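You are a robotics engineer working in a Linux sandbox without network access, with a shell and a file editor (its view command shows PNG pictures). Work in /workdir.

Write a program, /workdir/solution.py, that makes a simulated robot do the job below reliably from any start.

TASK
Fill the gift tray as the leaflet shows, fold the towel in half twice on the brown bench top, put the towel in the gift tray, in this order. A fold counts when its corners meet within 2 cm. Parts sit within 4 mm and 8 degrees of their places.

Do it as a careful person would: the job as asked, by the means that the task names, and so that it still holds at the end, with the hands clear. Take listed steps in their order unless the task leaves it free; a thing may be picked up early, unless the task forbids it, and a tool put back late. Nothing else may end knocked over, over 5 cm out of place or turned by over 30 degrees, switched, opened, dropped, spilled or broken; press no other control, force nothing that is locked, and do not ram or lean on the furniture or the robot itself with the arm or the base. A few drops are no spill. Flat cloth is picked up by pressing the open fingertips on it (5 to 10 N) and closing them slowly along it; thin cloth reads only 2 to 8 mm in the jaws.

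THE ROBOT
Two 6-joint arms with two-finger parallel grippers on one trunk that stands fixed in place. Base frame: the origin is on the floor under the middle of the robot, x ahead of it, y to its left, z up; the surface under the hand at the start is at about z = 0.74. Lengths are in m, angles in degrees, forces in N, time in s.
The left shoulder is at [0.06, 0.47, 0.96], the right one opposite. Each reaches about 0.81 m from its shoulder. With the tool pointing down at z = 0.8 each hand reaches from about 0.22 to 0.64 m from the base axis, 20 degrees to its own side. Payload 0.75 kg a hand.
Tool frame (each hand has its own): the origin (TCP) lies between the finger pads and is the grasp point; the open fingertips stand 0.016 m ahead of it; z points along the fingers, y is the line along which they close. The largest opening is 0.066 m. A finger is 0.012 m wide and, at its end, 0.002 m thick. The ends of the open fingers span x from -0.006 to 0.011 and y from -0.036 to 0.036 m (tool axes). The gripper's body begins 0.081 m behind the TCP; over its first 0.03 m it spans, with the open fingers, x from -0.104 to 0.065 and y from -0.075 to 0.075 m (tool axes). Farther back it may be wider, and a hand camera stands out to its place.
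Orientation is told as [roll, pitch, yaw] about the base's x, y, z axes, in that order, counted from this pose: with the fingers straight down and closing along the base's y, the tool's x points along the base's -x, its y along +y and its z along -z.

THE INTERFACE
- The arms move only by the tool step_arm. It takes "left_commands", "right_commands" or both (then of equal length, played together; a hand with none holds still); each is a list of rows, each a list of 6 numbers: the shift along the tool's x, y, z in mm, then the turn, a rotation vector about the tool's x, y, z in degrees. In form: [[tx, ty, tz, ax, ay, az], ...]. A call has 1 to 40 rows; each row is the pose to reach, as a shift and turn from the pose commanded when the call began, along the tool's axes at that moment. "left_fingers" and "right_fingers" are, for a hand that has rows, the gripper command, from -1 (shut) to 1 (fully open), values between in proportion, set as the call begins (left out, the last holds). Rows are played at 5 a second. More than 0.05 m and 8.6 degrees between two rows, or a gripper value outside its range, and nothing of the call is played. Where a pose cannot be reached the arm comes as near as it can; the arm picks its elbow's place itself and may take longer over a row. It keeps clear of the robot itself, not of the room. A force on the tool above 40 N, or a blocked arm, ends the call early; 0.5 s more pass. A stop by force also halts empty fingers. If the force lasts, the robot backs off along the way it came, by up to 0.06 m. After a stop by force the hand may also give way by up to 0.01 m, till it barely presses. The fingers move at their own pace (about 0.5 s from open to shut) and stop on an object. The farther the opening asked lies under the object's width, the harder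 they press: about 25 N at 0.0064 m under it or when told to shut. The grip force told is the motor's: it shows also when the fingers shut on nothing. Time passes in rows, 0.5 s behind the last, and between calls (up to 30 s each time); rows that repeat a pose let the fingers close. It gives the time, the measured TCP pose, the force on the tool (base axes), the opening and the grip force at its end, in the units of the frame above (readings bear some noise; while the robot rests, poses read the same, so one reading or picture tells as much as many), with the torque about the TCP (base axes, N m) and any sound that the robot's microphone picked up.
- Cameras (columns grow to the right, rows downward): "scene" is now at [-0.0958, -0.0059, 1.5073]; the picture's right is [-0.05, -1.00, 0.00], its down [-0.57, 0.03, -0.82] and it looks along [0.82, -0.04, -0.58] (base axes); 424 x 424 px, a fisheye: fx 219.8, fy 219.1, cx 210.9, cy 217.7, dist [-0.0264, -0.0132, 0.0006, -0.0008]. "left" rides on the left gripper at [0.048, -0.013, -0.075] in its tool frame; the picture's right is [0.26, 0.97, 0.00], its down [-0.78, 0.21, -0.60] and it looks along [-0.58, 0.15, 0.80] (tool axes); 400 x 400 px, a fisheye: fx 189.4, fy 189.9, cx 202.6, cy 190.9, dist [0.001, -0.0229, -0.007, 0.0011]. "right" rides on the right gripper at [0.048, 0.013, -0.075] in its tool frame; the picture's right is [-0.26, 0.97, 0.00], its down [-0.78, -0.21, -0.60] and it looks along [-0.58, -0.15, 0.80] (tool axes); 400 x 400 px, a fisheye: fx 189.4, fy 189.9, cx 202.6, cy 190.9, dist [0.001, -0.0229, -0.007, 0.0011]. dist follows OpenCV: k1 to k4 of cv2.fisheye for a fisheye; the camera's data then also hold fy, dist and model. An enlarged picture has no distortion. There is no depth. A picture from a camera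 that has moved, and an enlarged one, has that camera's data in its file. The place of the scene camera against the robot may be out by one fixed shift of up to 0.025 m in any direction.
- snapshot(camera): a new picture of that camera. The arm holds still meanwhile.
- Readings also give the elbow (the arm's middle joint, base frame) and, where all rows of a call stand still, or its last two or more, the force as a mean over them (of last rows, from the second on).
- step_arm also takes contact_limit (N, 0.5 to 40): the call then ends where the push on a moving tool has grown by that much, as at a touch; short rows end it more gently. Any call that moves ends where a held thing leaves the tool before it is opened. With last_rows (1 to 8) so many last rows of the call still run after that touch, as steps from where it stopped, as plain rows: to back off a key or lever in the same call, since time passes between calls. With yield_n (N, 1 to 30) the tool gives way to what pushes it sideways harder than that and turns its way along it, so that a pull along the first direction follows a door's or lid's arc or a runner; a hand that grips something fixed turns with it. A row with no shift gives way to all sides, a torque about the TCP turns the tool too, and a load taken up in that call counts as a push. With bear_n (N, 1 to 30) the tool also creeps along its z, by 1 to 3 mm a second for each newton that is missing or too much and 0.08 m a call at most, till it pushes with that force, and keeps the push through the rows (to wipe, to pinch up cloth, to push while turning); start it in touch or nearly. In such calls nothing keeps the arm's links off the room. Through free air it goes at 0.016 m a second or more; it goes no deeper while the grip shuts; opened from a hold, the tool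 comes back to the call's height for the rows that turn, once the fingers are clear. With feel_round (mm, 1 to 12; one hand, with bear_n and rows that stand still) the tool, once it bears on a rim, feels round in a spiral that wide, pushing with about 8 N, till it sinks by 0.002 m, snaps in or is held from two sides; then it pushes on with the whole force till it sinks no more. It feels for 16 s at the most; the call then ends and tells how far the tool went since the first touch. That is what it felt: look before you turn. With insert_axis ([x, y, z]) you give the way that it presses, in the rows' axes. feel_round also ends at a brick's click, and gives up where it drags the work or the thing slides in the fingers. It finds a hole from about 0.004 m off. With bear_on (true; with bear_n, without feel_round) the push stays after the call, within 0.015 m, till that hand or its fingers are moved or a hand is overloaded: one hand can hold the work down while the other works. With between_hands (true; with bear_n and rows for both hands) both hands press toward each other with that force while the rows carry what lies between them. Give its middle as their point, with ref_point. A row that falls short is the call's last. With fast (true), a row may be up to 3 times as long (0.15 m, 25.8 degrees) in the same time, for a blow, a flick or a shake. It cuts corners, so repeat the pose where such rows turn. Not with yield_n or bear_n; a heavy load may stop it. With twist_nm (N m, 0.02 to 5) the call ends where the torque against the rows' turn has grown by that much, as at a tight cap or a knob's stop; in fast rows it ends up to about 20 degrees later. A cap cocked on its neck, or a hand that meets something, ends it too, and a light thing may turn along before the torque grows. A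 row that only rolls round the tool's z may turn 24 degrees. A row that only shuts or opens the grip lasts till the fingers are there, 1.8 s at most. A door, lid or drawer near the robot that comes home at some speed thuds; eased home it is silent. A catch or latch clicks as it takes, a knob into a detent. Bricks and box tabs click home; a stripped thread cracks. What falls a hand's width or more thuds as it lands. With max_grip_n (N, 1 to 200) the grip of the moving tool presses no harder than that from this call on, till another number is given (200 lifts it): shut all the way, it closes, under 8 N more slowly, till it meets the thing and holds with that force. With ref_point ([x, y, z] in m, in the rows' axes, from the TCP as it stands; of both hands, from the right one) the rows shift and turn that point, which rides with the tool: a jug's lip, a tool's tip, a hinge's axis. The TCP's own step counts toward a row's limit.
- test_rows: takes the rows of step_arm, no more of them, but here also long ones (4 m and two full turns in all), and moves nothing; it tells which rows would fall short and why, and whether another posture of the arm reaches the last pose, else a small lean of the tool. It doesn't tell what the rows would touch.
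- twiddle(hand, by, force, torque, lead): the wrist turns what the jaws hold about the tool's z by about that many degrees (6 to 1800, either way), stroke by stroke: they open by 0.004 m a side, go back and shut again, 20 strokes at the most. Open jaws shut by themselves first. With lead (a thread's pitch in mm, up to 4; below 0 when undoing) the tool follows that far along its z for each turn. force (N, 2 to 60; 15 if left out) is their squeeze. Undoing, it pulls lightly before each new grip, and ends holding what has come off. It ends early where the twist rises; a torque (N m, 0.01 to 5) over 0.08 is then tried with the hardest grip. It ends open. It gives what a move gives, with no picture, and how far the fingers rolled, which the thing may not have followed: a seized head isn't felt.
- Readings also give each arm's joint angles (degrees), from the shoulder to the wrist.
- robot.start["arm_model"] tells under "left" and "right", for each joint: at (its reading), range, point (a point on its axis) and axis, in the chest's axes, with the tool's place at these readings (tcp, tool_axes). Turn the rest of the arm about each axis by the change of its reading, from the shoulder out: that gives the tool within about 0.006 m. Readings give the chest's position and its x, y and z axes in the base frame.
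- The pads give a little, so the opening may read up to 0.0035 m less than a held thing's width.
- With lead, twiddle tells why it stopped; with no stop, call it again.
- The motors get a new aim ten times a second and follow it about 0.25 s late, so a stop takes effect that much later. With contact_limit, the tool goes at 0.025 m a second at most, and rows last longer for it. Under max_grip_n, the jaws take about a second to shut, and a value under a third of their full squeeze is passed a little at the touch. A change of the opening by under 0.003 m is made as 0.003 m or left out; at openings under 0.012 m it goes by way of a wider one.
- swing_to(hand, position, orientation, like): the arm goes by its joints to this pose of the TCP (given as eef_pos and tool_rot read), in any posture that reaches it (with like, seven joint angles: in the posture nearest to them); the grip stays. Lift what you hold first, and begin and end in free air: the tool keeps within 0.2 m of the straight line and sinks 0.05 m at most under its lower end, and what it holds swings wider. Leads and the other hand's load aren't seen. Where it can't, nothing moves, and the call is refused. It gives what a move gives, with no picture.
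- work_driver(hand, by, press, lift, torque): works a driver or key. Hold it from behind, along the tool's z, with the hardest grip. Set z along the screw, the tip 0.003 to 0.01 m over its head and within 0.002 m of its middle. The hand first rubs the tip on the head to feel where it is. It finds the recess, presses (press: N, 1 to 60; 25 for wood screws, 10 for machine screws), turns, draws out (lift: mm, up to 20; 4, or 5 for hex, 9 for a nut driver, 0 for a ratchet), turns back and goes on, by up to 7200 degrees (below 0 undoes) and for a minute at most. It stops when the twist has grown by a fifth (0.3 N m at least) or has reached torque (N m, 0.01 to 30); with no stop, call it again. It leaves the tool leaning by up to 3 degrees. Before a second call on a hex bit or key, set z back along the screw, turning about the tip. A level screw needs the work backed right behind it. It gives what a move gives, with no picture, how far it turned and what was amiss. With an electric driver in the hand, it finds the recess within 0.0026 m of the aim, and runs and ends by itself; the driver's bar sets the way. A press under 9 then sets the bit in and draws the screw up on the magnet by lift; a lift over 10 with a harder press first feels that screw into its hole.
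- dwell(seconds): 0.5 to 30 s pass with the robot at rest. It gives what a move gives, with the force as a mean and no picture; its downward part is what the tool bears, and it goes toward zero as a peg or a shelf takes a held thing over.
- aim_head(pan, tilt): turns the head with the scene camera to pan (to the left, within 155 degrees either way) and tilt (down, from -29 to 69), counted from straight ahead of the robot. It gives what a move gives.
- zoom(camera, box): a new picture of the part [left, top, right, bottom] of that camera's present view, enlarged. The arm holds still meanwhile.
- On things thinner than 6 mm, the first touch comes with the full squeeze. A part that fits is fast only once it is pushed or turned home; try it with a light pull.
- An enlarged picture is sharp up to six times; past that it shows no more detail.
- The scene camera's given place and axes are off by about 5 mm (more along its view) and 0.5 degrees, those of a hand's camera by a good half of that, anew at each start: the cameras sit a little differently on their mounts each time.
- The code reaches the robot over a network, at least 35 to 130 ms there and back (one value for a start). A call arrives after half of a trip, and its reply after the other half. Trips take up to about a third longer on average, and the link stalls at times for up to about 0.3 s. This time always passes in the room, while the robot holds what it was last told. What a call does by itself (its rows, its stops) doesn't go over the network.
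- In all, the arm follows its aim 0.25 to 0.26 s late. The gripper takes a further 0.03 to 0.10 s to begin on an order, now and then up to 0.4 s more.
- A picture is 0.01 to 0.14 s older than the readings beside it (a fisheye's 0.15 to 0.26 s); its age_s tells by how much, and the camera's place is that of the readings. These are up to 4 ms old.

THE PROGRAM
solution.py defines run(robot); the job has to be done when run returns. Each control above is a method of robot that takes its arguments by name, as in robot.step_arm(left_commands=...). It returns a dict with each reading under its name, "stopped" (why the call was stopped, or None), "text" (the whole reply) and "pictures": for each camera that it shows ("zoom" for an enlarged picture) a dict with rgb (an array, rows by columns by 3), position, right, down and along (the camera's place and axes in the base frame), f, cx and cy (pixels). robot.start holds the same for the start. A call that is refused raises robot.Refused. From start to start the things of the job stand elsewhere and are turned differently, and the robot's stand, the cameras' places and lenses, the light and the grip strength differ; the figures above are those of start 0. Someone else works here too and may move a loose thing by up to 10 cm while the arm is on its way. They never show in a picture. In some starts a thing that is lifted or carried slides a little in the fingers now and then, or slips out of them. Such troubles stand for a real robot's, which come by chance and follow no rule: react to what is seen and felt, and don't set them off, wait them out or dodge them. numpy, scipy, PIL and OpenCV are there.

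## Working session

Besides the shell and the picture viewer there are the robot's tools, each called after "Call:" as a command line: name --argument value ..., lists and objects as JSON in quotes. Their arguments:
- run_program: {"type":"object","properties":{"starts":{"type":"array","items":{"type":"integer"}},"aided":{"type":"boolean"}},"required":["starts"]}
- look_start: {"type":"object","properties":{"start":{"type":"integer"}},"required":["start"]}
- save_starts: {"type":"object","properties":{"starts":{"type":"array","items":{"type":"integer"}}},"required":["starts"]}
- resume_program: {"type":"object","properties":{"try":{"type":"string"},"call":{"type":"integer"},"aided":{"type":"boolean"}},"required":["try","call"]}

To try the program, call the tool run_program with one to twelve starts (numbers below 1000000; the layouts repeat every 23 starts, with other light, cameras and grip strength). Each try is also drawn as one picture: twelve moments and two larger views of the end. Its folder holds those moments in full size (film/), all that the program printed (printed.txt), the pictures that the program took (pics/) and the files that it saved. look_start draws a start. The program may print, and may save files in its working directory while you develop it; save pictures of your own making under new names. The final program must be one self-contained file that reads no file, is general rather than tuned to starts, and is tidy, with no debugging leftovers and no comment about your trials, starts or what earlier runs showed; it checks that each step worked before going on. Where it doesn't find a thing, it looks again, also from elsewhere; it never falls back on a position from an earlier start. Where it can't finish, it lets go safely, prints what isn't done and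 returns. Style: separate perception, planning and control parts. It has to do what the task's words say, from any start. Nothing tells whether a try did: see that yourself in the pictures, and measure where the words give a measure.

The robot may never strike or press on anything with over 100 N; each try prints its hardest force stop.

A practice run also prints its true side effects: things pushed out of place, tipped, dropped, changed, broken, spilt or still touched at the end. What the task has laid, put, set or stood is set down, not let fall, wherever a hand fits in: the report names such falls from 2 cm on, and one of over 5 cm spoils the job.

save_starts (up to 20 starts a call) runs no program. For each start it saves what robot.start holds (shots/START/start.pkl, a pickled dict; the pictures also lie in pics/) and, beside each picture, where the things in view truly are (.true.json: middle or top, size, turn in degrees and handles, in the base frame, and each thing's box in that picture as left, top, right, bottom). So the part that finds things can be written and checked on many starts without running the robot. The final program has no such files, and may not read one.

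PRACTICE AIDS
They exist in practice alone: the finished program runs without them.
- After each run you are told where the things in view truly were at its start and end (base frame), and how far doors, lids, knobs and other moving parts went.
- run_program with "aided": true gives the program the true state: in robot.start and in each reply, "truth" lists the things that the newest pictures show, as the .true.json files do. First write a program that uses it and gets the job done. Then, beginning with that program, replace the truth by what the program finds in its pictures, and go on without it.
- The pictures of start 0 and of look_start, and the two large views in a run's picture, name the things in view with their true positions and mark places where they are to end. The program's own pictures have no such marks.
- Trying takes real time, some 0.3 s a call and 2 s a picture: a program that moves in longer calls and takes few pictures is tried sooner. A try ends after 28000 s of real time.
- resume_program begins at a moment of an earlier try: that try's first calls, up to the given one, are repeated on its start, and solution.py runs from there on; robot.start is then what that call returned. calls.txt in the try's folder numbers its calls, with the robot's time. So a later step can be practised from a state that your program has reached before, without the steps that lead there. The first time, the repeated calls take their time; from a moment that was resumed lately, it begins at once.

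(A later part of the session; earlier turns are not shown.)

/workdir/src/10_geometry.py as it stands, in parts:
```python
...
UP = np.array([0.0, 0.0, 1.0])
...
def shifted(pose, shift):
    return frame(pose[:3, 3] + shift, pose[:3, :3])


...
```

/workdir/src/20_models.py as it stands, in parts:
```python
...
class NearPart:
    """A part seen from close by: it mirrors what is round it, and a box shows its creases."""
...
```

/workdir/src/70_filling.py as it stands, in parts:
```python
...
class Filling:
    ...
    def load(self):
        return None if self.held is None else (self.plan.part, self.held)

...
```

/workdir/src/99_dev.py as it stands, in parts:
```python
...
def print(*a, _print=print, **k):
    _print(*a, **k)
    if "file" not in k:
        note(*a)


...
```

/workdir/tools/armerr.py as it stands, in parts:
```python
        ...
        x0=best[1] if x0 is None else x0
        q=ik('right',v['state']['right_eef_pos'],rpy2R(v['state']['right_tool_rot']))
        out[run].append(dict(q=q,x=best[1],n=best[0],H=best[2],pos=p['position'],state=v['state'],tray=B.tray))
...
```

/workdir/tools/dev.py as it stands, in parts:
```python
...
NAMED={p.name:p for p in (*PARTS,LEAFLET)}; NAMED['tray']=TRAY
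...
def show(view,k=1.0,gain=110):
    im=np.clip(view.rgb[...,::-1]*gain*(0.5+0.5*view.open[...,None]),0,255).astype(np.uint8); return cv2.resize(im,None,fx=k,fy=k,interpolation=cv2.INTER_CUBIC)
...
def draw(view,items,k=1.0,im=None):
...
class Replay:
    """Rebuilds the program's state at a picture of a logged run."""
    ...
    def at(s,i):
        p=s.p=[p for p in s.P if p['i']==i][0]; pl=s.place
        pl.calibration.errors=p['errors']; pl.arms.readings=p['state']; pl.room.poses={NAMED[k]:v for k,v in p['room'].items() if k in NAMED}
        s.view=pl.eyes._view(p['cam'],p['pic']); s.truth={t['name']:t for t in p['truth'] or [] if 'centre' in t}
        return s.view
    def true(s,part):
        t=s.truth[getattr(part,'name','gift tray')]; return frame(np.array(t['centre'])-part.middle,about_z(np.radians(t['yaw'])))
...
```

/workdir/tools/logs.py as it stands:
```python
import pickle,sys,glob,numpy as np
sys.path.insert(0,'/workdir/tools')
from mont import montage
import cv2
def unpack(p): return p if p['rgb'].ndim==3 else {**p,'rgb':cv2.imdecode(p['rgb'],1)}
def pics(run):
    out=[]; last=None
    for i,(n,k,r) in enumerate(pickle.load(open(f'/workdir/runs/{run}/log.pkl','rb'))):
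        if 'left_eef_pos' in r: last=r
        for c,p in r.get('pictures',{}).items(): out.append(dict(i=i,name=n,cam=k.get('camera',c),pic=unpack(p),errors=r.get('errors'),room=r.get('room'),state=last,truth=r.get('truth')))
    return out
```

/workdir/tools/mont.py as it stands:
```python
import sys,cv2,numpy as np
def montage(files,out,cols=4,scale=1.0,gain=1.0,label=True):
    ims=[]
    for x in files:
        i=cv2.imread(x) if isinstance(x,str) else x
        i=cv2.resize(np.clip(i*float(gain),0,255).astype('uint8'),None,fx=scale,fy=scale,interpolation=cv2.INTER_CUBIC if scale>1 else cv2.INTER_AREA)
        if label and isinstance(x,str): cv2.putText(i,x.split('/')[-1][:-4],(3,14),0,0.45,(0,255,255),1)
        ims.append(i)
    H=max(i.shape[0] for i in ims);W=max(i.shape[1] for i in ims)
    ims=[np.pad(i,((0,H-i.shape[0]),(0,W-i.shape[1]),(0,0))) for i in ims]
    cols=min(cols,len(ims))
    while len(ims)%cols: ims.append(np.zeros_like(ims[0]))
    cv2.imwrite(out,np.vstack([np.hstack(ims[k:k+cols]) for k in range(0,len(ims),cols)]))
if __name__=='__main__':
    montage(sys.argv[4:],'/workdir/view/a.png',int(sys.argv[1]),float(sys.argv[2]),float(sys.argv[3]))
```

```bash
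cd /workdir && grep "follow shampoo\|PLAN" runs/100_start122/notes.txt | cut -c1-120 | head -22; awk '/PLAN hair oil/{f=1} f' runs/100_start129/notes.txt | grep -v "calib" | awk '/PLAN hair mist/{exit} 1' | grep -v "sink\|found" | cut -c1-170; python3 - <<'EOF'
exec(open('/workdir/tools/dev.py').read())
R=Replay('100_start122'); v=R.at(50); p=NAMED['shampoo bar box']
im=draw(v,[(NearPart(p),R.true(p))],2.0); cv2.imwrite('/workdir/view/a.png',np.hstack([show(v,2.0),im])[100:700])
EOF
```

```text
[46 92s] PLAN shampoo bar box right True 1.8282 20.0
[50 105s] follow shampoo bar box 65 147 [ 3.4 -0.8 -1.9 -5.4  0.8 12.4]
[57 116s] PLAN shampoo bar box right True 1.8291 20.0
[61 129s] follow shampoo bar box 72 167 [  3.3  -4.1  -1.   -6.4  -0.2 -28. ]
[68 140s] PLAN shampoo bar box right True 1.8287 20.0
[72 153s] follow shampoo bar box 58 144 [ 3.5 -1.1 -1.9 -5.9  0.7 15.9]
[79 163s] PLAN shampoo bar box right True 1.829 20.0
[83 176s] follow shampoo bar box 76 167 [  3.4  -4.1  -1.1  -6.   -0.1 -22.5]
[90 187s] PLAN shampoo bar box right True 1.8287 20.0
[94 199s] follow shampoo bar box 70 167 [  3.3  -4.2  -0.8  -6.5  -0.4 -29.1]
[101 210s] PLAN shampoo bar box right True 1.8288 20.0
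[105 222s] follow shampoo bar box 66 165 [  3.3  -4.1  -0.8  -7.1   0.  -31.2]
[112 233s] PLAN shampoo bar box right True 1.8296 20.0
[116 245s] follow shampoo bar box 71 167 [  3.5  -3.5  -1.2 -10.3   1.  -25.7]
[123 256s] PLAN shampoo bar box right True 1.8288 20.0
[127 268s] follow shampoo bar box 58 167 [ 3.4 -1.7 -1.8 -7.8  1.9  4.3]
[134 279s] PLAN shampoo bar box right True 1.829 20.0
[138 291s] follow shampoo bar box 68 149 [  0.9  -3.2  -8.4 -16.1   2.4 -19.8]
[145 302s] PLAN shampoo bar box right True 1.8291 20.0
[149 315s] follow shampoo bar box 74 145 [  3.1  -3.5  -1.2  -8.    0.4 -34.3]
[200 399s] follow shampoo bar box 79 79 [-3.  -5.1 -1.2  1.  -0.3  4.9]
[201 399s] PLAN shampoo bar box right True 0.3204 0.0
[149 277s] PLAN hair oil bottle right True 0.1729 0.0
[152 284s] follow hair oil bottle 113 114 [ 1.7  0.7 -0.9  4.3 -0.4 -0. ]
[152 284s]    truth-est hair oil bottle [-2.5  1.8  0.4]  tilt 0
[157 294s] width 0.0307 0.032
[160 297s] held hair oil bottle [(75, 79), (74, 79), (64, 81), (74, 79), (67, 82), (74, 80)] [-0.1 -0.  -0.1  6.4  2.   0.  -0.9]
[160 297s]    truth-est hair oil bottle [-1.8  1.1 -0. ]  tilt 0
[163 307s] held hair oil bottle [(70, 79), (69, 79), (69, 79), (69, 79)] [ 0.2  0.   0.  -0.8  0.3  0.  -0. ]
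[163 307s]    truth-est hair oil bottle [-2.8  1.4 -1. ]  tilt 1
[163 307s] tray 176 182 [-0.1  0.1  0.2  0.3 -1.2 -1.2]
[167 312s] held hair oil bottle [(73, 79), (73, 79), (73, 79), (73, 79)] [ 0.3 -0.  -0.   0.   0.4 -0.  -0.1]
[167 312s]    truth-est hair oil bottle [-2.5  1.1 -0.4]  tilt 1
[167 312s] tray 123 128 [ 0.3 -0.2  0.  -0.7 -0.6 -0.1]
[170 316s]    true in seat hair oil bottle [ 0.1  2.1 28.5]  tilt 1
[171 318s]   feel 0.019 [ 2.1 -0.7 22.2 10.9 -9.4 -2.6] 12.4 4.1
[175 324s] held hair oil bottle [(21, 76), (16, 80), (16, 89), (15, 90)] [ 0.1  0.1 -0.  -0.5  0.2  0.  -2.4]
[175 324s] Setback: the hair oil bottle is not in the hand as it was.
[178 328s] held hair oil bottle [(48, 77), (42, 80), (44, 81), (57, 92), (58, 91), (57, 91)] [ 1.9  0.1 -0.3 -4.   8.8  0.  -3.4]
[178 328s]    truth-est hair oil bottle [-1.9  0.5 -4.4]  tilt 8
[180 332s] find tray (364, 369, array([-4.4, -4.9, -4.4,  2.3, -6.5,  4.3]))
[187 338s] held hair oil bottle [(39, 79), (39, 79), (30, 80), (49, 92)] [ 0.2  0.1 -0.  -0.4  0.4  0.  -0.2]
[187 338s]    truth-est hair oil bottle [-1.9  0.8 -4.2]  tilt 8
[187 338s] tray 159 160 [-1.1 -0.2  0.3 -0.2 -0.9 -4.8]
[191 344s] held hair oil bottle [(34, 77), (34, 77), (27, 82), (30, 89)] [ 0.2  0.1 -0.  -0.1  0.5  0.  -0.3]
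[191 344s]    truth-est hair oil bottle [-2.2  0.4 -4. ]  tilt 7
[191 344s] tray 91 92 [ 0.5 -0.2  0.3  0.6  0.1  0.1]
[193 347s]    true in seat hair oil bottle [-0.1 -3.3 26.5]  tilt 7
[194 349s]   feel 0.019 [  1.9  -3.8  22.8   8.1 -10.1  -4. ] 12.8 4.8
[198 354s] held hair oil bottle [(27, 76), (20, 82), (18, 87), (25, 76)] [ 0.   0.2 -0.  -0.1  0.1  0.  -2. ]
[198 354s]    truth-est hair oil bottle [-2.3  0.1 -6. ]  tilt 14
[198 354s] tray 91 105 [-0.   0.1  0.2  0.3  0.  -0.3]
[201 359s]    true in seat hair oil bottle [ 1.1 -0.5 23.5]  tilt 14
[202 361s]   feel 0.019 [  3.3  -5.8  23.6   7.5 -12.3  -8.9] 18.7 4.3
[202 361s] Setback: the hair oil bottle meets the rim of its pocket.
[205 365s] held hair oil bottle [(29, 78), (26, 83), (26, 82), (26, 83), (26, 80), (24, 79)] [ 1.4  0.1 -0.1  0.7  1.5 -0.  -1.6]
[205 365s]    truth-est hair oil bottle [-2.2 -0.8 -6.8]  tilt 26
[207 368s] find tray (364, 369, array([-4.7, -4.9, -4.7,  2.1, -6.7,  4.8]))
[215 382s] held hair oil bottle [(28, 77), (29, 83), (29, 84), (30, 80)] [-0.   0.   0.   0.5  0.  -0.   2.4]
[215 382s]    truth-est hair oil bottle [-0.8  3.6 -6.7]  tilt 21
[219 390s]   feel 0.003 [ 0.5  3.2  8.3 16.2 -4.2  2.2] 12.1 3.6
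[219 390s]    true in seat hair oil bottle [ 81.3 418.1  -2.5]  tilt 23
[223 395s] follow hair oil bottle 41 116 [3.4 5.9 0.2 0.4 4.2 0. ]
[223 395s] Setback: the hair oil bottle does not stand where it was put.
[226 405s] find tray (362, 368, array([-3.6, -2.9, -4.6,  2.5, -6.7,  0. ]))
[232 405s] seated hair oil bottle 41 68 [ 0.7 -0.1  1.5  5.8  9.3 -0. ]
```

View /workdir/view/a.png

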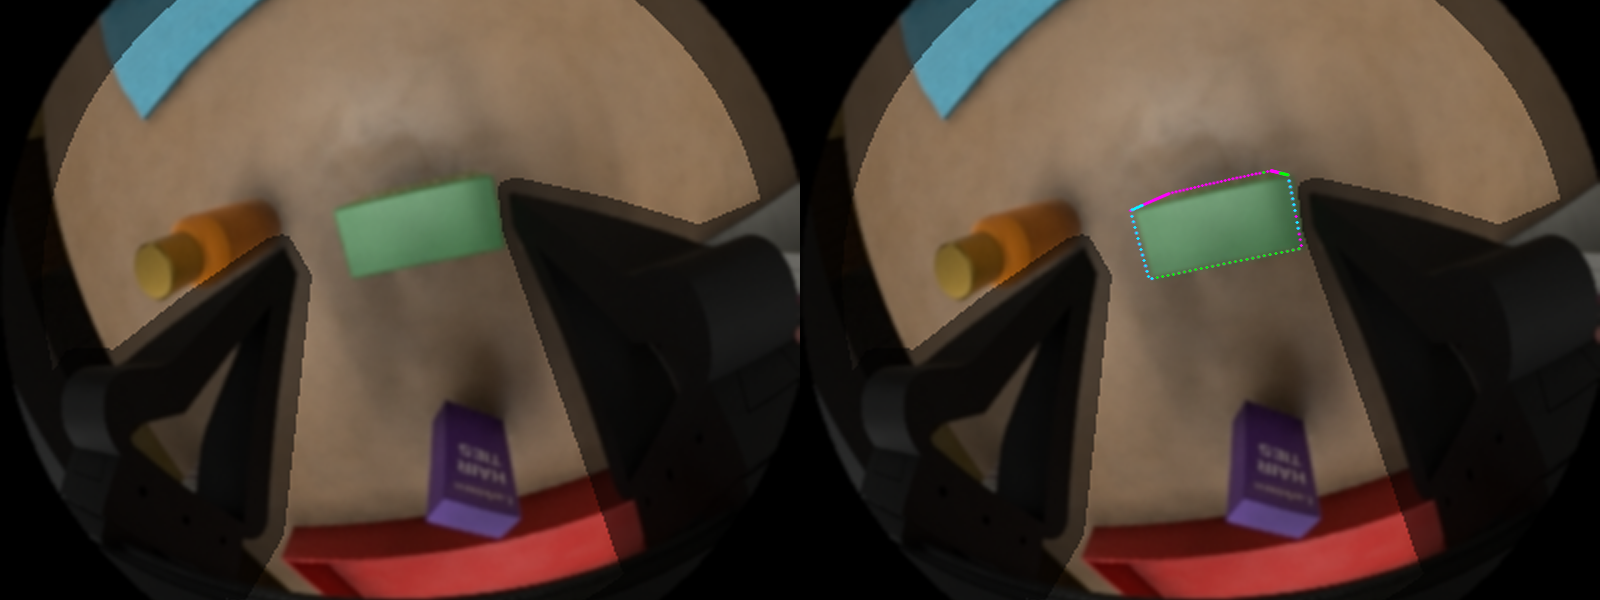

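```bash
cd /workdir && grep -E "^\[(16[4-9]|17[0-4]) " runs/100_start129/notes.txt | cut -c1-130; echo; awk '/PLAN hair mist/{f=1} f' runs/100_start135/notes.txt | grep -v "calib\|found" | awk '/Setback/{n++} n<2' | tail -n +9| cut -c1-150; grep -n "class NearPart" -B1 -A32 src/*.py | cut -d- -f3- ; grep -n "^def slid" -A22 src/*.py | cut -d- -f3-
```

```text
[164 309s]   sink 0.0542 [-0.   1.5 -1.2  6.6  0.7 -4.2]
[165 311s]   sink 0.0412 [ 0.5  1.4 -0.2 10.5 -2.4 -3.3]
[167 312s] held hair oil bottle [(73, 79), (73, 79), (73, 79), (73, 79)] [ 0.3 -0.  -0.   0.   0.4 -0.  -0.1]
[167 312s]    truth-est hair oil bottle [-2.5  1.1 -0.4]  tilt 1
[167 312s] tray 123 128 [ 0.3 -0.2  0.  -0.7 -0.6 -0.1]
[168 314s]   sink 0.0342 [ 1.2  1.8 -0.3 11.4 -0.5 -3.5]
[169 315s]   sink 0.0312 [-0.6  2.  -0.3 11.4  1.9 -0.3]
[170 316s]   sink 0.0292 [-1.3  2.9 -0.1 11.8  6.8  1.4]
[170 316s]    true in seat hair oil bottle [ 0.1  2.1 28.5]  tilt 1
[171 318s]   feel 0.019 [ 2.1 -0.7 22.2 10.9 -9.4 -2.6] 12.4 4.1
[172 321s]   sink 0.0542 [ 0.6  1.3  2.   8.1 -9.4 -0.6]
[173 323s]   sink 0.0412 [ 0.5  1.7  1.4  7.9 -4.5 -5. ]

[196 354s] held hair mist bottle [(61, 79), (61, 79), (61, 80), (52, 92), (52, 92), (84, 103)] [-1.2 -0.9  0.4  4.7 -1.1 -0.   1.8]
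[196 354s]    truth-est hair mist bottle [  0.5   3.  -26.8]  tilt 1
[199 360s] held hair mist bottle [(47, 77), (45, 84), (45, 84), (52, 94)] [-0.   0.1  0.  -0.3 -0.   0.  -0.9]
[199 360s]    truth-est hair mist bottle [  1.6   2.3 -26.4]  tilt 0
[199 360s] tray 162 180 [ 1.  -0.7  0.6 -0.   0.9  1. ]
[200 362s]   sink 0.0542 [-0.7  0.5 -0.6 -0.7  6.2  2.3]
[201 364s]   sink 0.0412 [ -0.   -1.3  -0.4  -1.7  -3.5 -10.6]
[203 365s] held hair mist bottle [(39, 78), (33, 83), (37, 87), (37, 90)] [-0.2  0.1  0.  -0.2 -0.4  0.  -0.3]
[203 365s]    truth-est hair mist bottle [  2.4   2.3 -26.2]  tilt 0
[203 365s] tray 167 188 [-0.1 -0.2  0.5  0.6  0.8 -1.4]
[204 366s]   sink 0.0342 [-0.5 -0.7 -1.  -0.7  1.7  6.6]
[204 366s]    true in seat hair mist bottle [0.  0.4 7. ]  tilt 0
[205 368s]   feel 0.019 [  2.5   0.3  25.5   1.1 -14.7  18.1] 19.0 3.6
[206 371s]   sink 0.0542 [ 0.4 -0.5 -0.4  0.3 -1.4  0. ]
[207 373s]   sink 0.0412 [ 0.5  0.2 -0.1  1.7  2.4  3.8]
[209 374s] held hair mist bottle [(53, 80), (43, 83), (47, 87), (46, 87)] [-0.  -0.2  0.   0.9 -0.1 -0.  -0.7]
[209 374s]    truth-est hair mist bottle [  1.1   1.8 -26.6]  tilt 1
[209 374s] tray 161 188 [-0.1  0.   0.6  0.7  0.7 -0.5]
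[210 375s]   sink 0.0342 [ 0.1 -0.1 -0.1 -1.7 -1.5  0.2]
[210 375s]    true in seat hair mist bottle [0.  0.4 8. ]  tilt 1
[211 377s]   feel 0.019 [  2.9  -0.2  25.4  -4.1 -14.6   4.6] 18.9 3.7
[211 377s] Setback: the hair mist bottle meets the rim of its pocket.
[214 381s] held hair mist bottle [(57, 82), (56, 83), (53, 86), (56, 91), (58, 98), (80, 104)] [ 1.5 -0.3 -0.3  8.1  4.1 -0.  -0.2]
[214 381s]    truth-est hair mist bottle [  2.1   2.2 -26.5]  tilt 2
[216 386s] find tray (358, 364, array([ 0.6, -0.9, -0.6, -0.2,  0.6,  0.9]))
[224 398s] held hair mist bottle [(60, 82), (60, 83), (60, 83), (61, 83)] [ 0.1 -0.1 -0.   0.7  0.4 -0.   0.1]
[224 398s]    truth-est hair mist bottle [ -0.3   0.9 -26.8]  tilt 3
[225 400s]   sink 0.028 [-0.   0.1 -1.3  2.3  0.6  0.4]
[226 402s]   sink 0.016 [  3.8   4.5  10.3  24.8 -17.  -10.6]
[227 404s]   sink 0.009 [  5.6   7.9  16.5  39.3 -30.7 -10.9]
[228 406s]   feel 0.003 [  3.7   7.8  17.4  24.4 -33.3   7.8] 27.8 28.9

src/20_models.py:225:class NearPart:
    """A part seen from close by: it mirrors what is round it, and a box shows its creases."""

    def __init__(self, part):
        self.part, self.patches = part, part.patches
        self.contrast = functools.partial(part.contrast, trust=0.4)

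    def edges(self, eye):
        part = self.part
        found = [dataclasses.astuple(part.edges(eye))]
        for axis, end in itertools.product((0, 1, 2), (-1, 1)) if not part.round else ():
            size, offset = np.r_[part.half, part.height / 2], eye - part.middle
            first, second = np.roll(np.eye(3), -axis, axis=0)[1:]
            for side in (-1, 1):
                if min(end * offset @ first - size @ first, side * offset @ second - size @ second) > 0.008:
                    middle = part.middle + (end * first + side * second) * size
                    way = np.eye(3)[axis]
                    points = between(middle - way * size, middle + way * size, int(size[axis] / 0.0015))
                    found.append((points, *(np.broadcast_to(v, points.shape) for v in (way, -end * first)),
                                  np.full(len(points), part.CREASE)))
        return Edges(*map(np.concatenate, zip(*found)))


class UpperPart:
    """What stands out of the tray of a part in its pocket."""

    def __init__(self, part):
        self.part, self.contrast = part, functools.partial(part.contrast, trust=0.4)

    def edges(self, eye):
        edges = self.part.edges(eye)
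        return edges.subset(edges.points[:, 2] > 0.038)

src/50_planning.py:184:def slid(part, held, opening):
    """The part's pose in the tool's frame, slid down just far enough to fit the opening; or None."""
    room_above = part.height + 0.016 - inverse(held)[2, 3]
    poses = (held @ frame(-slide * UP) for slide in np.arange(0.0, room_above, 0.002))
    return next((pose for pose in poses if abs(grip_width(part, inverse(pose)) - opening) < 0.006), None)


def open_for(part, grip, play):
    return round(min(FULL_OPENING, grip_width(part, grip) + 2 * play), 3)


def hover_height(part, pose, tool):
    """How far over a grasp the fingertips are well above the part."""
    return max(0.04, apply(pose, part.cloud)[:, 2].max() + 0.035 - tool[2, 3])


def grasp_cost(room, hand, part, pose, grip, purpose):
    """The cost of lowering the hand to this grip on the part at `pose`; inf if it cannot."""
    play, least_gap = purpose
    tool = pose @ grip
    column = [shifted(tool, share * hover_height(part, pose, tool) * UP) for share in (0, 0.5, 1)]
    postures = [room.calibration.joints(hand, each) for each in column[::2]]
    reach = min(map(CHAINS[hand].margin, postures))
```

```bash
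cd /workdir && awk '/PLAN hair mist/{f=1} f' runs/100_start135/notes.txt | head -9 | cut -c1-150; grep -n "mist\|hair oil" -A3 src/20_models.py | cut -c1-170 | head -24; grep -n "^class Round" -A12 src/20_models.py | cut -c1-150;  python3 - <<'EOF'
exec(open('/workdir/tools/dev.py').read())
R=Replay('100_start135'); v=R.at(196); p=NAMED['hair mist bottle']; T=R.true(p)
a=draw(v,[(NearPart(p),T)],2.0); b=draw(v,[(NearPart(p),shifted(T,0.027*UP))],2.0)
cv2.imwrite('/workdir/view/a.png',np.hstack([im[200:600,200:600] for im in (show(v,2.0),a,b)]))
for i in (192,193,194,195,196,199): 
    r=pickle.load(open('/workdir/runs/100_start135/log.pkl','rb'))[i]; print(i,r[0],r[2].get('right_width'),r[2].get('right_eef_pos'),r[2].get('stopped'),r[2].get('text','')[-120:].replace('\n',' '))
EOF
grep -h "truth-est" runs/09*/notes.txt runs/100*/notes.txt | python3 -c "
import sys,re
for l in sys.stdin:
    m=re.search(r'truth-est (.*?) \[\s*(\S+)\s+(\S+)\s+(\S+?)\s*\]',l)
    if m and abs(float(m[4]))>4: print(l.strip()[:80])" | head -20; grep -h "held " runs/0[6-9]*/notes.txt runs/100*/notes.txt | awk '{v=$NF; gsub(/\]/,"",v); if (v+0>4) print}' | cut -c1-150 | head -20
```

```text
[185 333s] PLAN hair mist bottle right True 0.7982 20.0
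[188 342s] follow hair mist bottle 117 133 [ 2.5 -2.   0.1 -1.9  1.2  0. ]
[188 342s]    truth-est hair mist bottle [ 0.6  3.3 -0.1]  tilt 0
[189 344s]   sink 0.0412 [ 0.3  0.5  3.6  2.9 -4.4  1.7]
[190 346s]   sink 0.016 [-0.5 -0.1  0.5  1.7  1.  -0.5]
[191 348s]   sink 0.006 [-0.8 -1.6 -7.6 -8.4  5.1  1. ]
[192 349s]   sink 0.0 [-0.7 -0.7 -2.5 -2.8  2.3  0.5]
[193 351s] width 0.0226 0.024
[196 354s] held hair mist bottle [(61, 79), (61, 79), (61, 80), (52, 92), (52, 92), (84, 103)] [-1.2 -0.9  0.4  4.7 -1.1 -0.   1.8]
216:    Part("hair oil bottle", "orange", -0.0177, (0.055, 0.086),
217-         profile=[[(0, 14.5), (2, 16), (62, 16), (71, 9)], [(71, 10.5), (90, 10.5), (91, 9.5)]]),
218:    Part("hair mist bottle", "black", 0.0748, (0.072, 0.092),
219-         profile=[[(0, 11), (2, 12), (70, 12), (97, 11.5), (98, 10.5)]]),
220-    Part("conditioner bottle", "pink", 0.1267, (0.077, 0.111),
221-         profile=[[(0, 18.5), (2, 20), (86, 20), (96, 11)], [(96, 13), (117, 13), (118, 12)]]),
192 step_arm 0.0441 [0.5758, -0.075, 0.8132] None ition: [0.0, 0.0002, 0.9601] chest axes: [[1.0, 0.0, 0.0], [0.0, 1.0, 0.0], [0.0, 0.0, 1.0]] head pan, tilt: [0.1, 49.9]
193 step_arm 0.0226 [0.5759, -0.0748, 0.8137] None ition: [0.0, 0.0002, 0.9601] chest axes: [[1.0, 0.0, 0.0], [0.0, 1.0, 0.0], [0.0, 0.0, 1.0]] head pan, tilt: [0.1, 49.9]
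194 step_arm 0.0222 [0.5754, -0.0759, 0.8616] None ition: [0.0, 0.0002, 0.9601] chest axes: [[1.0, 0.0, 0.0], [0.0, 1.0, 0.0], [0.0, 0.0, 1.0]] head pan, tilt: [0.1, 49.9]
195 dwell 0.0222 [0.5755, -0.0759, 0.8623] None ition: [0.0, 0.0002, 0.9601] chest axes: [[1.0, 0.0, 0.0], [0.0, 1.0, 0.0], [0.0, 0.0, 1.0]] head pan, tilt: [0.1, 49.9]
196 snapshot None None None taken
199 snapshot None None None taken
[278 532s]    truth-est hair oil bottle [  1.   -4.1 -18.9]  tilt 4
[115 208s]    truth-est hair tie box [-0.   3.6 -5.4] 0.0 tilt 3
[252 431s]    truth-est conditioner bottle [-2.1 -0.2  4.1]  tilt 1
[46 104s]    truth-est shampoo bar box [ 5.2 -1.2  4.6] 0.2 tilt 0
[229 385s]    truth-est conditioner bottle [ 2.7 -1.8  4.1]  tilt 0
[161 290s]    truth-est hair tie box [-4.1  3.   6.3] 3.1 tilt 1
[164 297s]    truth-est hair tie box [-3.8  2.8  5.7] 2.9 tilt 1
[168 302s]    truth-est hair tie box [-4.1  2.8  6.6] 2.6 tilt 1
[110 201s]    truth-est hair tie box [-3.6 -0.5  4.4] 4.2 tilt 1
[57 113s]    truth-est shampoo bar box [ 0.9 -1.5 -4.6] 0.5 tilt 0
[73 139s]    truth-est conditioner bottle [ 2.1 -2.8 -4.1]  tilt 0
[56 114s]    truth-est hair tie box [-6.7 -4.3  5.7] -3.2 tilt 2
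[292 520s]    truth-est hair mist bottle [-4.1  0.3 -4.6]  tilt 2
[145 256s]    truth-est hair tie box [ 0.9 -2.6  7.7] 3.5 tilt 1
[148 262s]    truth-est hair tie box [ 1.7 -5.5  4.8] 4.2 tilt 1
[152 267s]    truth-est hair tie box [ 1.4 -4.7  5. ] 3.6 tilt 0
[160 335s]    truth-est shampoo bar box [-0.7  1.1  4.5] -1.2 tilt 2
[164 341s]    truth-est shampoo bar box [-0.8  0.2  5.1] -0.9 tilt 2
[173 352s]    truth-est shampoo bar box [-1.1  1.2  5.3] -0.9 tilt 2
[178 328s]    truth-est hair oil bottle [-1.9  0.5 -4.4]  tilt 8
[91 197s] held hair mask jar [(91, 93), (91, 93), (91, 93), (91, 93)] [-0.1 -0.1  0.   0.1 -0.4 -0.   4.9]
[70 139s] held hair mask jar [(88, 94), (88, 94), (88, 94), (88, 94)] [ 0.2  0.1  0.  -0.2  0.5 -0.   5.2]
[122 265s] held hair mist bottle [(101, 107), (101, 107), (101, 107), (101, 107)] [-0.2 -0.1  0.9 -3.  -7.2  0.   5.9]
[132 250s] held hair tie box [(57, 88), (81, 91), (54, 85), (49, 85)] [-2.2 -1.7  0.9 26.8  0.9 32.2  4.8]
[117 254s] held hair tie box [(71, 83), (71, 83), (71, 83), (71, 83)] [-0.1 -0.1  0.   0.7  0.4 -0.4  5.3]
[135 318s] held shampoo bar box [(88, 92), (88, 92), (88, 92), (88, 92)] [-0.1  0.1  0.  -0.3  0.1  1.1  4.3]
[198 368s] held conditioner bottle [(125, 151), (124, 151), (123, 151), (124, 151)] [-0.1 -0.4  0.1  2.  -0.6 -0.   4.1]
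[115 204s] held hair tie box [(55, 113), (65, 118), (65, 118), (50, 130)] [-0.1  0.1  0.1 -0.7 -0.2  4.1  6.1]
[157 316s] held shampoo bar box [(51, 93), (57, 106), (56, 111), (56, 111)] [-0.1  0.2  0.  -0.1 -0.   2.4  4.7]
[60 128s] held conditioner bottle [(94, 115), (94, 115), (94, 115), (78, 114)] [-0.4 -0.2  0.2  0.5 -1.3 -0.   5.1]
[144 280s] held hair tie box [(69, 81), (69, 81), (69, 81), (69, 81)] [-0.1 -0.   0.   0.6  0.5  0.5  4.8]
[59 120s] held hair tie box [(52, 85), (63, 88), (57, 86), (49, 84)] [-0.1  0.3  0.  -0.6 -0.6  0.8  4.3]
[166 325s] held shampoo bar box [(37, 98), (58, 105), (58, 105), (41, 114)] [-0.3 -0.1  0.1 -1.  -0.4  4.1  4.8]
[81 162s] held shampoo bar box [(43, 91), (100, 115), (99, 115), (100, 115)] [ 0.2 -0.   0.   1.1  0.8 -1.8  6.6]
[169 294s] held hair oil bottle [(72, 86), (71, 86), (85, 88), (85, 88), (72, 85), (71, 85)] [-0.2  0.1  1.  -1.3 -9.3 -0.  10.6]
[178 309s] held hair oil bottle [(39, 88), (71, 92), (71, 92), (71, 92)] [0.6 0.  0.  0.1 1.5 0.  8.4]
[288 538s] held hair oil bottle [(54, 85), (54, 85), (60, 90), (83, 95), (81, 95), (83, 95)] [  0.7  -0.2   1.3 -16.1  -5.5  -0.   14.3]
[86 163s] held hair mask jar [(37, 88), (87, 94), (87, 94), (87, 94)] [ 0.1 -0.1  0.   0.4  0.3 -0.   6.4]
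[115 208s] held hair tie box [(37, 93), (37, 93), (36, 99), (28, 105)] [-0.1 -0.   0.   0.7 -0.1  1.5  4.4]
[122 216s] held hair tie box [(63, 90), (87, 96), (86, 96), (77, 105), (75, 104), (75, 104)] [ -2.   -1.4   1.2  -1.4 -16.5  26.4   8.1]
```

View /workdir/view/a.png

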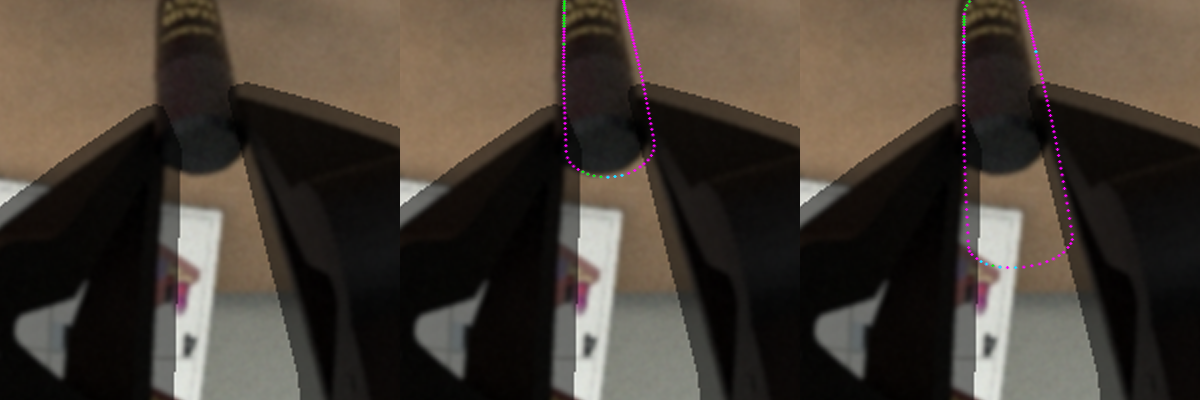

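```bash
cd /workdir && ls -d runs/0[5-9]*_start* runs/100* | wc -l; for d in runs/0[5-9]*_start* runs/100*; do [ -f $d/notes.txt ] && grep -q "PLAN shampoo" $d/notes.txt && echo $d; done > /tmp/full.txt; wc -l < /tmp/full.txt; for d in $(cat /tmp/full.txt); do grep -h "Setback\|Giving" $d/notes.txt | grep -v towel | sed 's/^\[[^]]*\] //; s/hair [a-z]* \(bottle\|jar\|box\)\|shampoo bar box\|conditioner bottle/PART/; s/row [0-9]*/row/' | cut -c1-90 | sort -u; done | sort | uniq -c | sort -rn | head -14; python3 - <<'EOF'
import re,numpy as np
rows=[]
for d in open('/tmp/full.txt').read().split():
    L=open(d+'/notes.txt').read().split('\n')
    for i,l in enumerate(L):
        if 'feel 0.019' in l and 'true in seat' in L[i-1] and 'sink' in L[i-2]:
            f=lambda s:np.array(re.search(r'\] .*?\[(.*?)\]',s)[1].split(),float)
            s,t,e=f(L[i-2]),f(L[i-1]),f(l); p,dr=map(float,l.split()[-2:])
            rows.append((np.hypot(*s[:2]),np.hypot(*t[:2]),p-dr>4.5 or e[2]>25,d[5:],L[i-1].split('seat')[1].split('[')[0]))
M=np.array([r[:3] for r in rows],float); print(len(M),M[:,2].sum())
for lo,hi in ((0,1),(1,1.5),(1.5,2),(2,2.5),(2.5,9)):
    m=(M[:,0]>=lo)&(M[:,0]<hi); print(lo,hi,m.sum(),M[m,2].sum(),M[m,1].mean().round(1))
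print([(round(r[0],1),round(r[1],1),r[3],r[4]) for r in rows if r[2]])
EOF
grep -n "^def shows_colour" -A14 src/30_perception.py | cut -d- -f2-; grep -n "^def fit_pose" -A40 src/30_perception.py | cut -d- -f2-
```

```text
150
106
     13 Setback: the PART is not where it was.
      6 Setback: the arm stopped in row (right hand): the held thing left the tool; the commanded 
      6 Setback: the PART is not in the hand as it was.
      5 Setback: the arm stopped in row (left hand): the held thing left the tool; the commanded p
      5 Setback: something is in the way to the PART.
      4 Setback: the arm stopped in row (right hand): the force on the tool passed its limit at 40
      4 Setback: the PART meets the rim of its pocket.
      3 Setback: the gift tray is not where it was.
      3 Giving up: odd shape.
      2 Setback: the jaws missed the PART.
      2 Setback: the arm did not get there.
      2 Setback: the PART does not stand where it was put.
      1 Traceback (most recent call last): | line 2765, in run | line 2617, in run | line 2608, in
      1 Setback: there is no place to put down what the hand holds.
641 12.0
0 1 553 9.0 1.4
1 1.5 57 0.0 1.7
1.5 2 20 1.0 2.4
2 2.5 10 1.0 2.6
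2.5 9 1 1.0 2.1
[(np.float64(0.4), np.float64(2.3), '082_start21', ' shampoo bar box '), (np.float64(0.4), np.float64(2.0), '082_start21', ' shampoo bar box '), (np.float64(0.6), np.float64(0.2), '082_start21', ' conditioner bottle '), (np.float64(0.6), np.float64(1.8), '084_start29', ' hair tie box '), (np.float64(0.6), np.float64(0.8), '084_start33', ' shampoo bar box '), (np.float64(1.6), np.float64(1.8), '099_start126', ' hair oil bottle '), (np.float64(0.8), np.float64(1.4), '100_start117', ' hair tie box '), (np.float64(3.2), np.float64(2.1), '100_start129', ' hair oil bottle '), (np.float64(0.4), np.float64(3.3), '100_start129', ' hair oil bottle '), (np.float64(2.3), np.float64(1.2), '100_start129', ' hair oil bottle '), (np.float64(0.9), np.float64(0.4), '100_start135', ' hair mist bottle '), (np.float64(0.1), np.float64(0.4), '100_start135', ' hair mist bottle ')]
249:def shows_colour(view, part, pose):
    """Whether the view has the part's colour where the part would be at this pose."""
    cover = view.cover(placed(part, pose)) & (view.open > 0)
    return cover.sum() > 20 and view.colour(part.colour)[cover].mean() > 0.3


def blobs(view, colour):
    """The patches of a colour as (area, middle pixel), largest first."""
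    mask = np.uint8(view.colour(colour) * view.open > 0.5)
    mask = cv2.morphologyEx(cv2.morphologyEx(mask, cv2.MORPH_CLOSE, disc(1)),
                            cv2.MORPH_OPEN, disc(1 + view.focal[0] // 500))
    _, _, stats, middles = cv2.connectedComponentsWithStats(mask)
    return sorted(zip(stats[1:, cv2.CC_STAT_AREA], middles[1:]), key=lambda blob: -blob[0])


214:def fit_pose(views, model, place, spread, start=None, reaches=(8, 5, 3, 2.5)):
    """Fits the values of `place` (a function that gives a pose) to the model's edges.

    The values are expected near 0, within `spread`. `reaches` are pixels of a hand's fisheye.
    """
    spread = np.asarray(spread, float)
    values = np.zeros(len(spread)) if start is None else np.array(start, float)
    scales = [min(2.0, np.sqrt(view.focal[0] / 190.0)) for view in views]
    information, errors, expected = np.zeros((len(spread),) * 2), np.zeros(0), 0
    for reach in reaches:
        matches = [match_edges(view, model, place(values), reach * scale)
                   for view, scale in zip(views, scales)]
        expected = sum(match[3] for match in matches)

        def misses(trial):
            pose = place(trial)
            return np.concatenate([
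                np.sum((view.project(apply(pose, points)) - pixels) * normals, axis=1) / scale
                for view, scale, (points, pixels, normals, _) in zip(views, scales, matches)])

        errors = misses(values)
        slopes = np.array([(misses(values + step) - errors) / 1e-3
                           for step in np.diag(spread) * 1e-3]).T
        change = np.zeros(len(spread))
        for softness in (reach / 2, reach / 3, reach / 4, reach / 5, reach / 5):
            weights = 1.0 / (1.0 + ((errors + slopes @ change) / softness) ** 2) / (1 + softness) ** 2
            information = slopes.T @ (slopes * weights[:, None])
            change = -np.linalg.solve(information + np.eye(len(spread)),
                                      slopes.T @ (weights * errors) + values / spread)
        values = values + change * spread
        errors = errors + slopes @ change
    return Fit(place(values), values, information / np.outer(spread, spread),
               int(np.sum(np.abs(errors) < 0.9)), expected)


def shows_colour(view, part, pose):
    """Whether the view has the part's colour where the part would be at this pose."""
    cover = view.cover(placed(part, pose)) & (view.open > 0)
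    return cover.sum() > 20 and view.colour(part.colour)[cover].mean() > 0.3
```

```bash
cd /workdir && awk '/^class Part/{f=1} /^PARTS/{p=1} f{print} p&&/^$/{exit}' src/20_models.py | grep -v '^$' | cut -c1-130; grep -n "^COLOURS" -A14 src/*.py | cut -d- -f3- | cut -c1-130; grep -n "def colour" -A14 src/30_perception.py | cut -d- -f2-
```

```text
class Part:
    """A part of the gift set. Its frame lies in the middle of its foot, z along its height."""
    OUTLINE, CREASE = range(2)
    def __init__(self, name, colour, pocket, grips, *, profile=None, size=None):
        self.name, self.colour, self.pocket, self.grips = name, colour, pocket, grips
        self.round = profile is not None
        if self.round:
            self.profile = [np.array(piece) / 1000 for piece in profile]
            self.pieces = [np.vstack([radius * circle(40) + z * UP for z, radius in piece])
                           for piece in self.profile]
        else:
            self.pieces = [box_corners([-size[0] / 2, -size[1] / 2, 0.0],
                                       [size[0] / 2, size[1] / 2, size[2]])]
        self.cloud = np.vstack(self.pieces)
        self.half = self.cloud[:, :2].max(0)
        self.height = self.cloud[:, 2].max()
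        self.radius = np.linalg.norm(self.cloud[:, :2], axis=1).max()
        self.middle = UP * self.height / 2
        self.bounds = box_corners(self.cloud.min(0), self.cloud.max(0))
    def edges(self, eye, spacing=0.002):
        """The outline as seen from `eye` (in the part's frame)."""
        view = unit(self.middle - eye)
        across = unit(np.cross(view, UP if abs(view[2]) < 0.9 else [1.0, 0.0, 0.0]))
        plane = np.array([across, np.cross(view, across)])
        def flat(points):
            depth = np.maximum((points - eye) @ view, 1e-3)
            return ((points - eye) @ plane.T / depth[:, None]).astype(np.float32)
        hulls = [piece[cv2.convexHull(flat(piece), returnPoints=False)[:, 0]]
                 for piece in self.pieces]
        found = []
        for hull in hulls:
            sides = np.roll(hull, -1, axis=0) - hull
            ends = np.cumsum(np.linalg.norm(sides, axis=1))
            marks = np.arange(spacing / 2, ends[-1], spacing)
            index = np.searchsorted(ends, marks)
            along = unit(sides[index])
            points = hull[index] + sides[index] - along * (ends[index] - marks)[:, None]
            inward = unit(np.cross(along, points - eye))
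            inward *= np.sign(np.sum(inward * (hull.mean(0) - points), axis=1))[:, None]
            keep = np.ones(len(points), bool)
            for other in hulls:
                if other is not hull:
                    keep &= ~inside_convex(flat(other), flat(points - 0.001 * inward))
            found.append((points[keep], along[keep], inward[keep],
                          np.full(keep.sum(), self.OUTLINE)))
        return Edges(*map(np.concatenate, zip(*found)))
    def patches(self, eye):
        """Points that should show a colour (weight above 0) or not (below 0)."""
        edges = self.edges(eye, 0.005)
        depth = 0.4 * self.half.min()
        points = np.vstack([edges.points + edges.inward * step * depth for step in (0.7, 1.8, -1)])
        return [(self.colour, points, np.repeat([0.6, 0.6, -0.8], len(edges.points)))]
    def contrast(self, view, lines, kind, trust=0.0):
        """How much each step along the search lines (outside to inside) looks like the edge.
        With `trust`, edges count a little even where the colour is not the part's.
        """
        light = sample(view.light, lines)
        change = np.gradient(light, axis=1) / (0.15 + light.mean(1, keepdims=True))
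        own = sample(view.colour(self.colour), lines)
        inner, outer = (running_mean(own, offset) for offset in (5, -5))
        outer *= kind[:, None] == self.OUTLINE
        return np.linalg.norm(change, axis=2) * np.maximum(inner, trust) * (1.0 - 0.8 * outer)
    def distance(self, points):
        """Distance of points (in the part's frame) from its surface, below 0 inside."""
        if self.round:
            radial = np.hypot(points[..., 0], points[..., 1])
            return np.min([slab_distance(np.stack(
                [radial - np.interp(points[..., 2], *piece.T), piece[0, 0] - points[..., 2],
                 points[..., 2] - piece[-1, 0]], -1)) for piece in self.profile], axis=0)
        return slab_distance(np.abs(points - self.middle) - [*self.half, self.height / 2])
# In the leaflet's order, each with its pocket's place along the tray's row and the heights at
# which it can be gripped. Profiles are (z, radius) in mm.
PARTS = (
    Part("shampoo bar box", "green", -0.0654, (0.056, 0.065), size=(0.054, 0.025, 0.070)),
    Part("hair mask jar", "white", -0.1217, (0.049,),
         profile=[[(0, 23.5), (2, 25), (48, 25), (50, 23.5)]]),
    Part("hair tie box", "purple", 0.0290, (0.064, 0.075), size=(0.042, 0.020, 0.080)),
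    Part("hair oil bottle", "orange", -0.0177, (0.055, 0.086),
         profile=[[(0, 14.5), (2, 16), (62, 16), (71, 9)], [(71, 10.5), (90, 10.5), (91, 9.5)]]),
    Part("hair mist bottle", "black", 0.0748, (0.072, 0.092),
         profile=[[(0, 11), (2, 12), (70, 12), (97, 11.5), (98, 10.5)]]),
    Part("conditioner bottle", "pink", 0.1267, (0.077, 0.111),
         profile=[[(0, 18.5), (2, 20), (86, 20), (96, 11)], [(96, 13), (117, 13), (118, 12)]]),
)
106:    def colour(self, name):
        """For each pixel, from 0 to 1, how well it has the named colour."""
        if name not in self._colours:
            hue, saturation, value = cv2.split(cv2.cvtColor(self.rgb, cv2.COLOR_RGB2HSV))
            if name == "white":
                match = ramp(saturation, 0.27, 0.17) * ramp(value, 0.45, 0.7)
            elif name == "paper":
                match = ramp(saturation, 0.27, 0.17) * ramp(value, 1.5, 2.0)
            elif name == "black":
                match = ramp(value, 0.80, 0.55) * ramp(value * saturation, 0.22, 0.12)
            else:
                middle, near, far, faint, full = HUES[name]
                match = (ramp(np.abs(wrap(hue - middle, 360.0)), far, near)
                         * ramp(saturation, faint, full) * ramp(value, 0.15, 0.3))
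            self._colours[name] = match.astype(np.float32)
```

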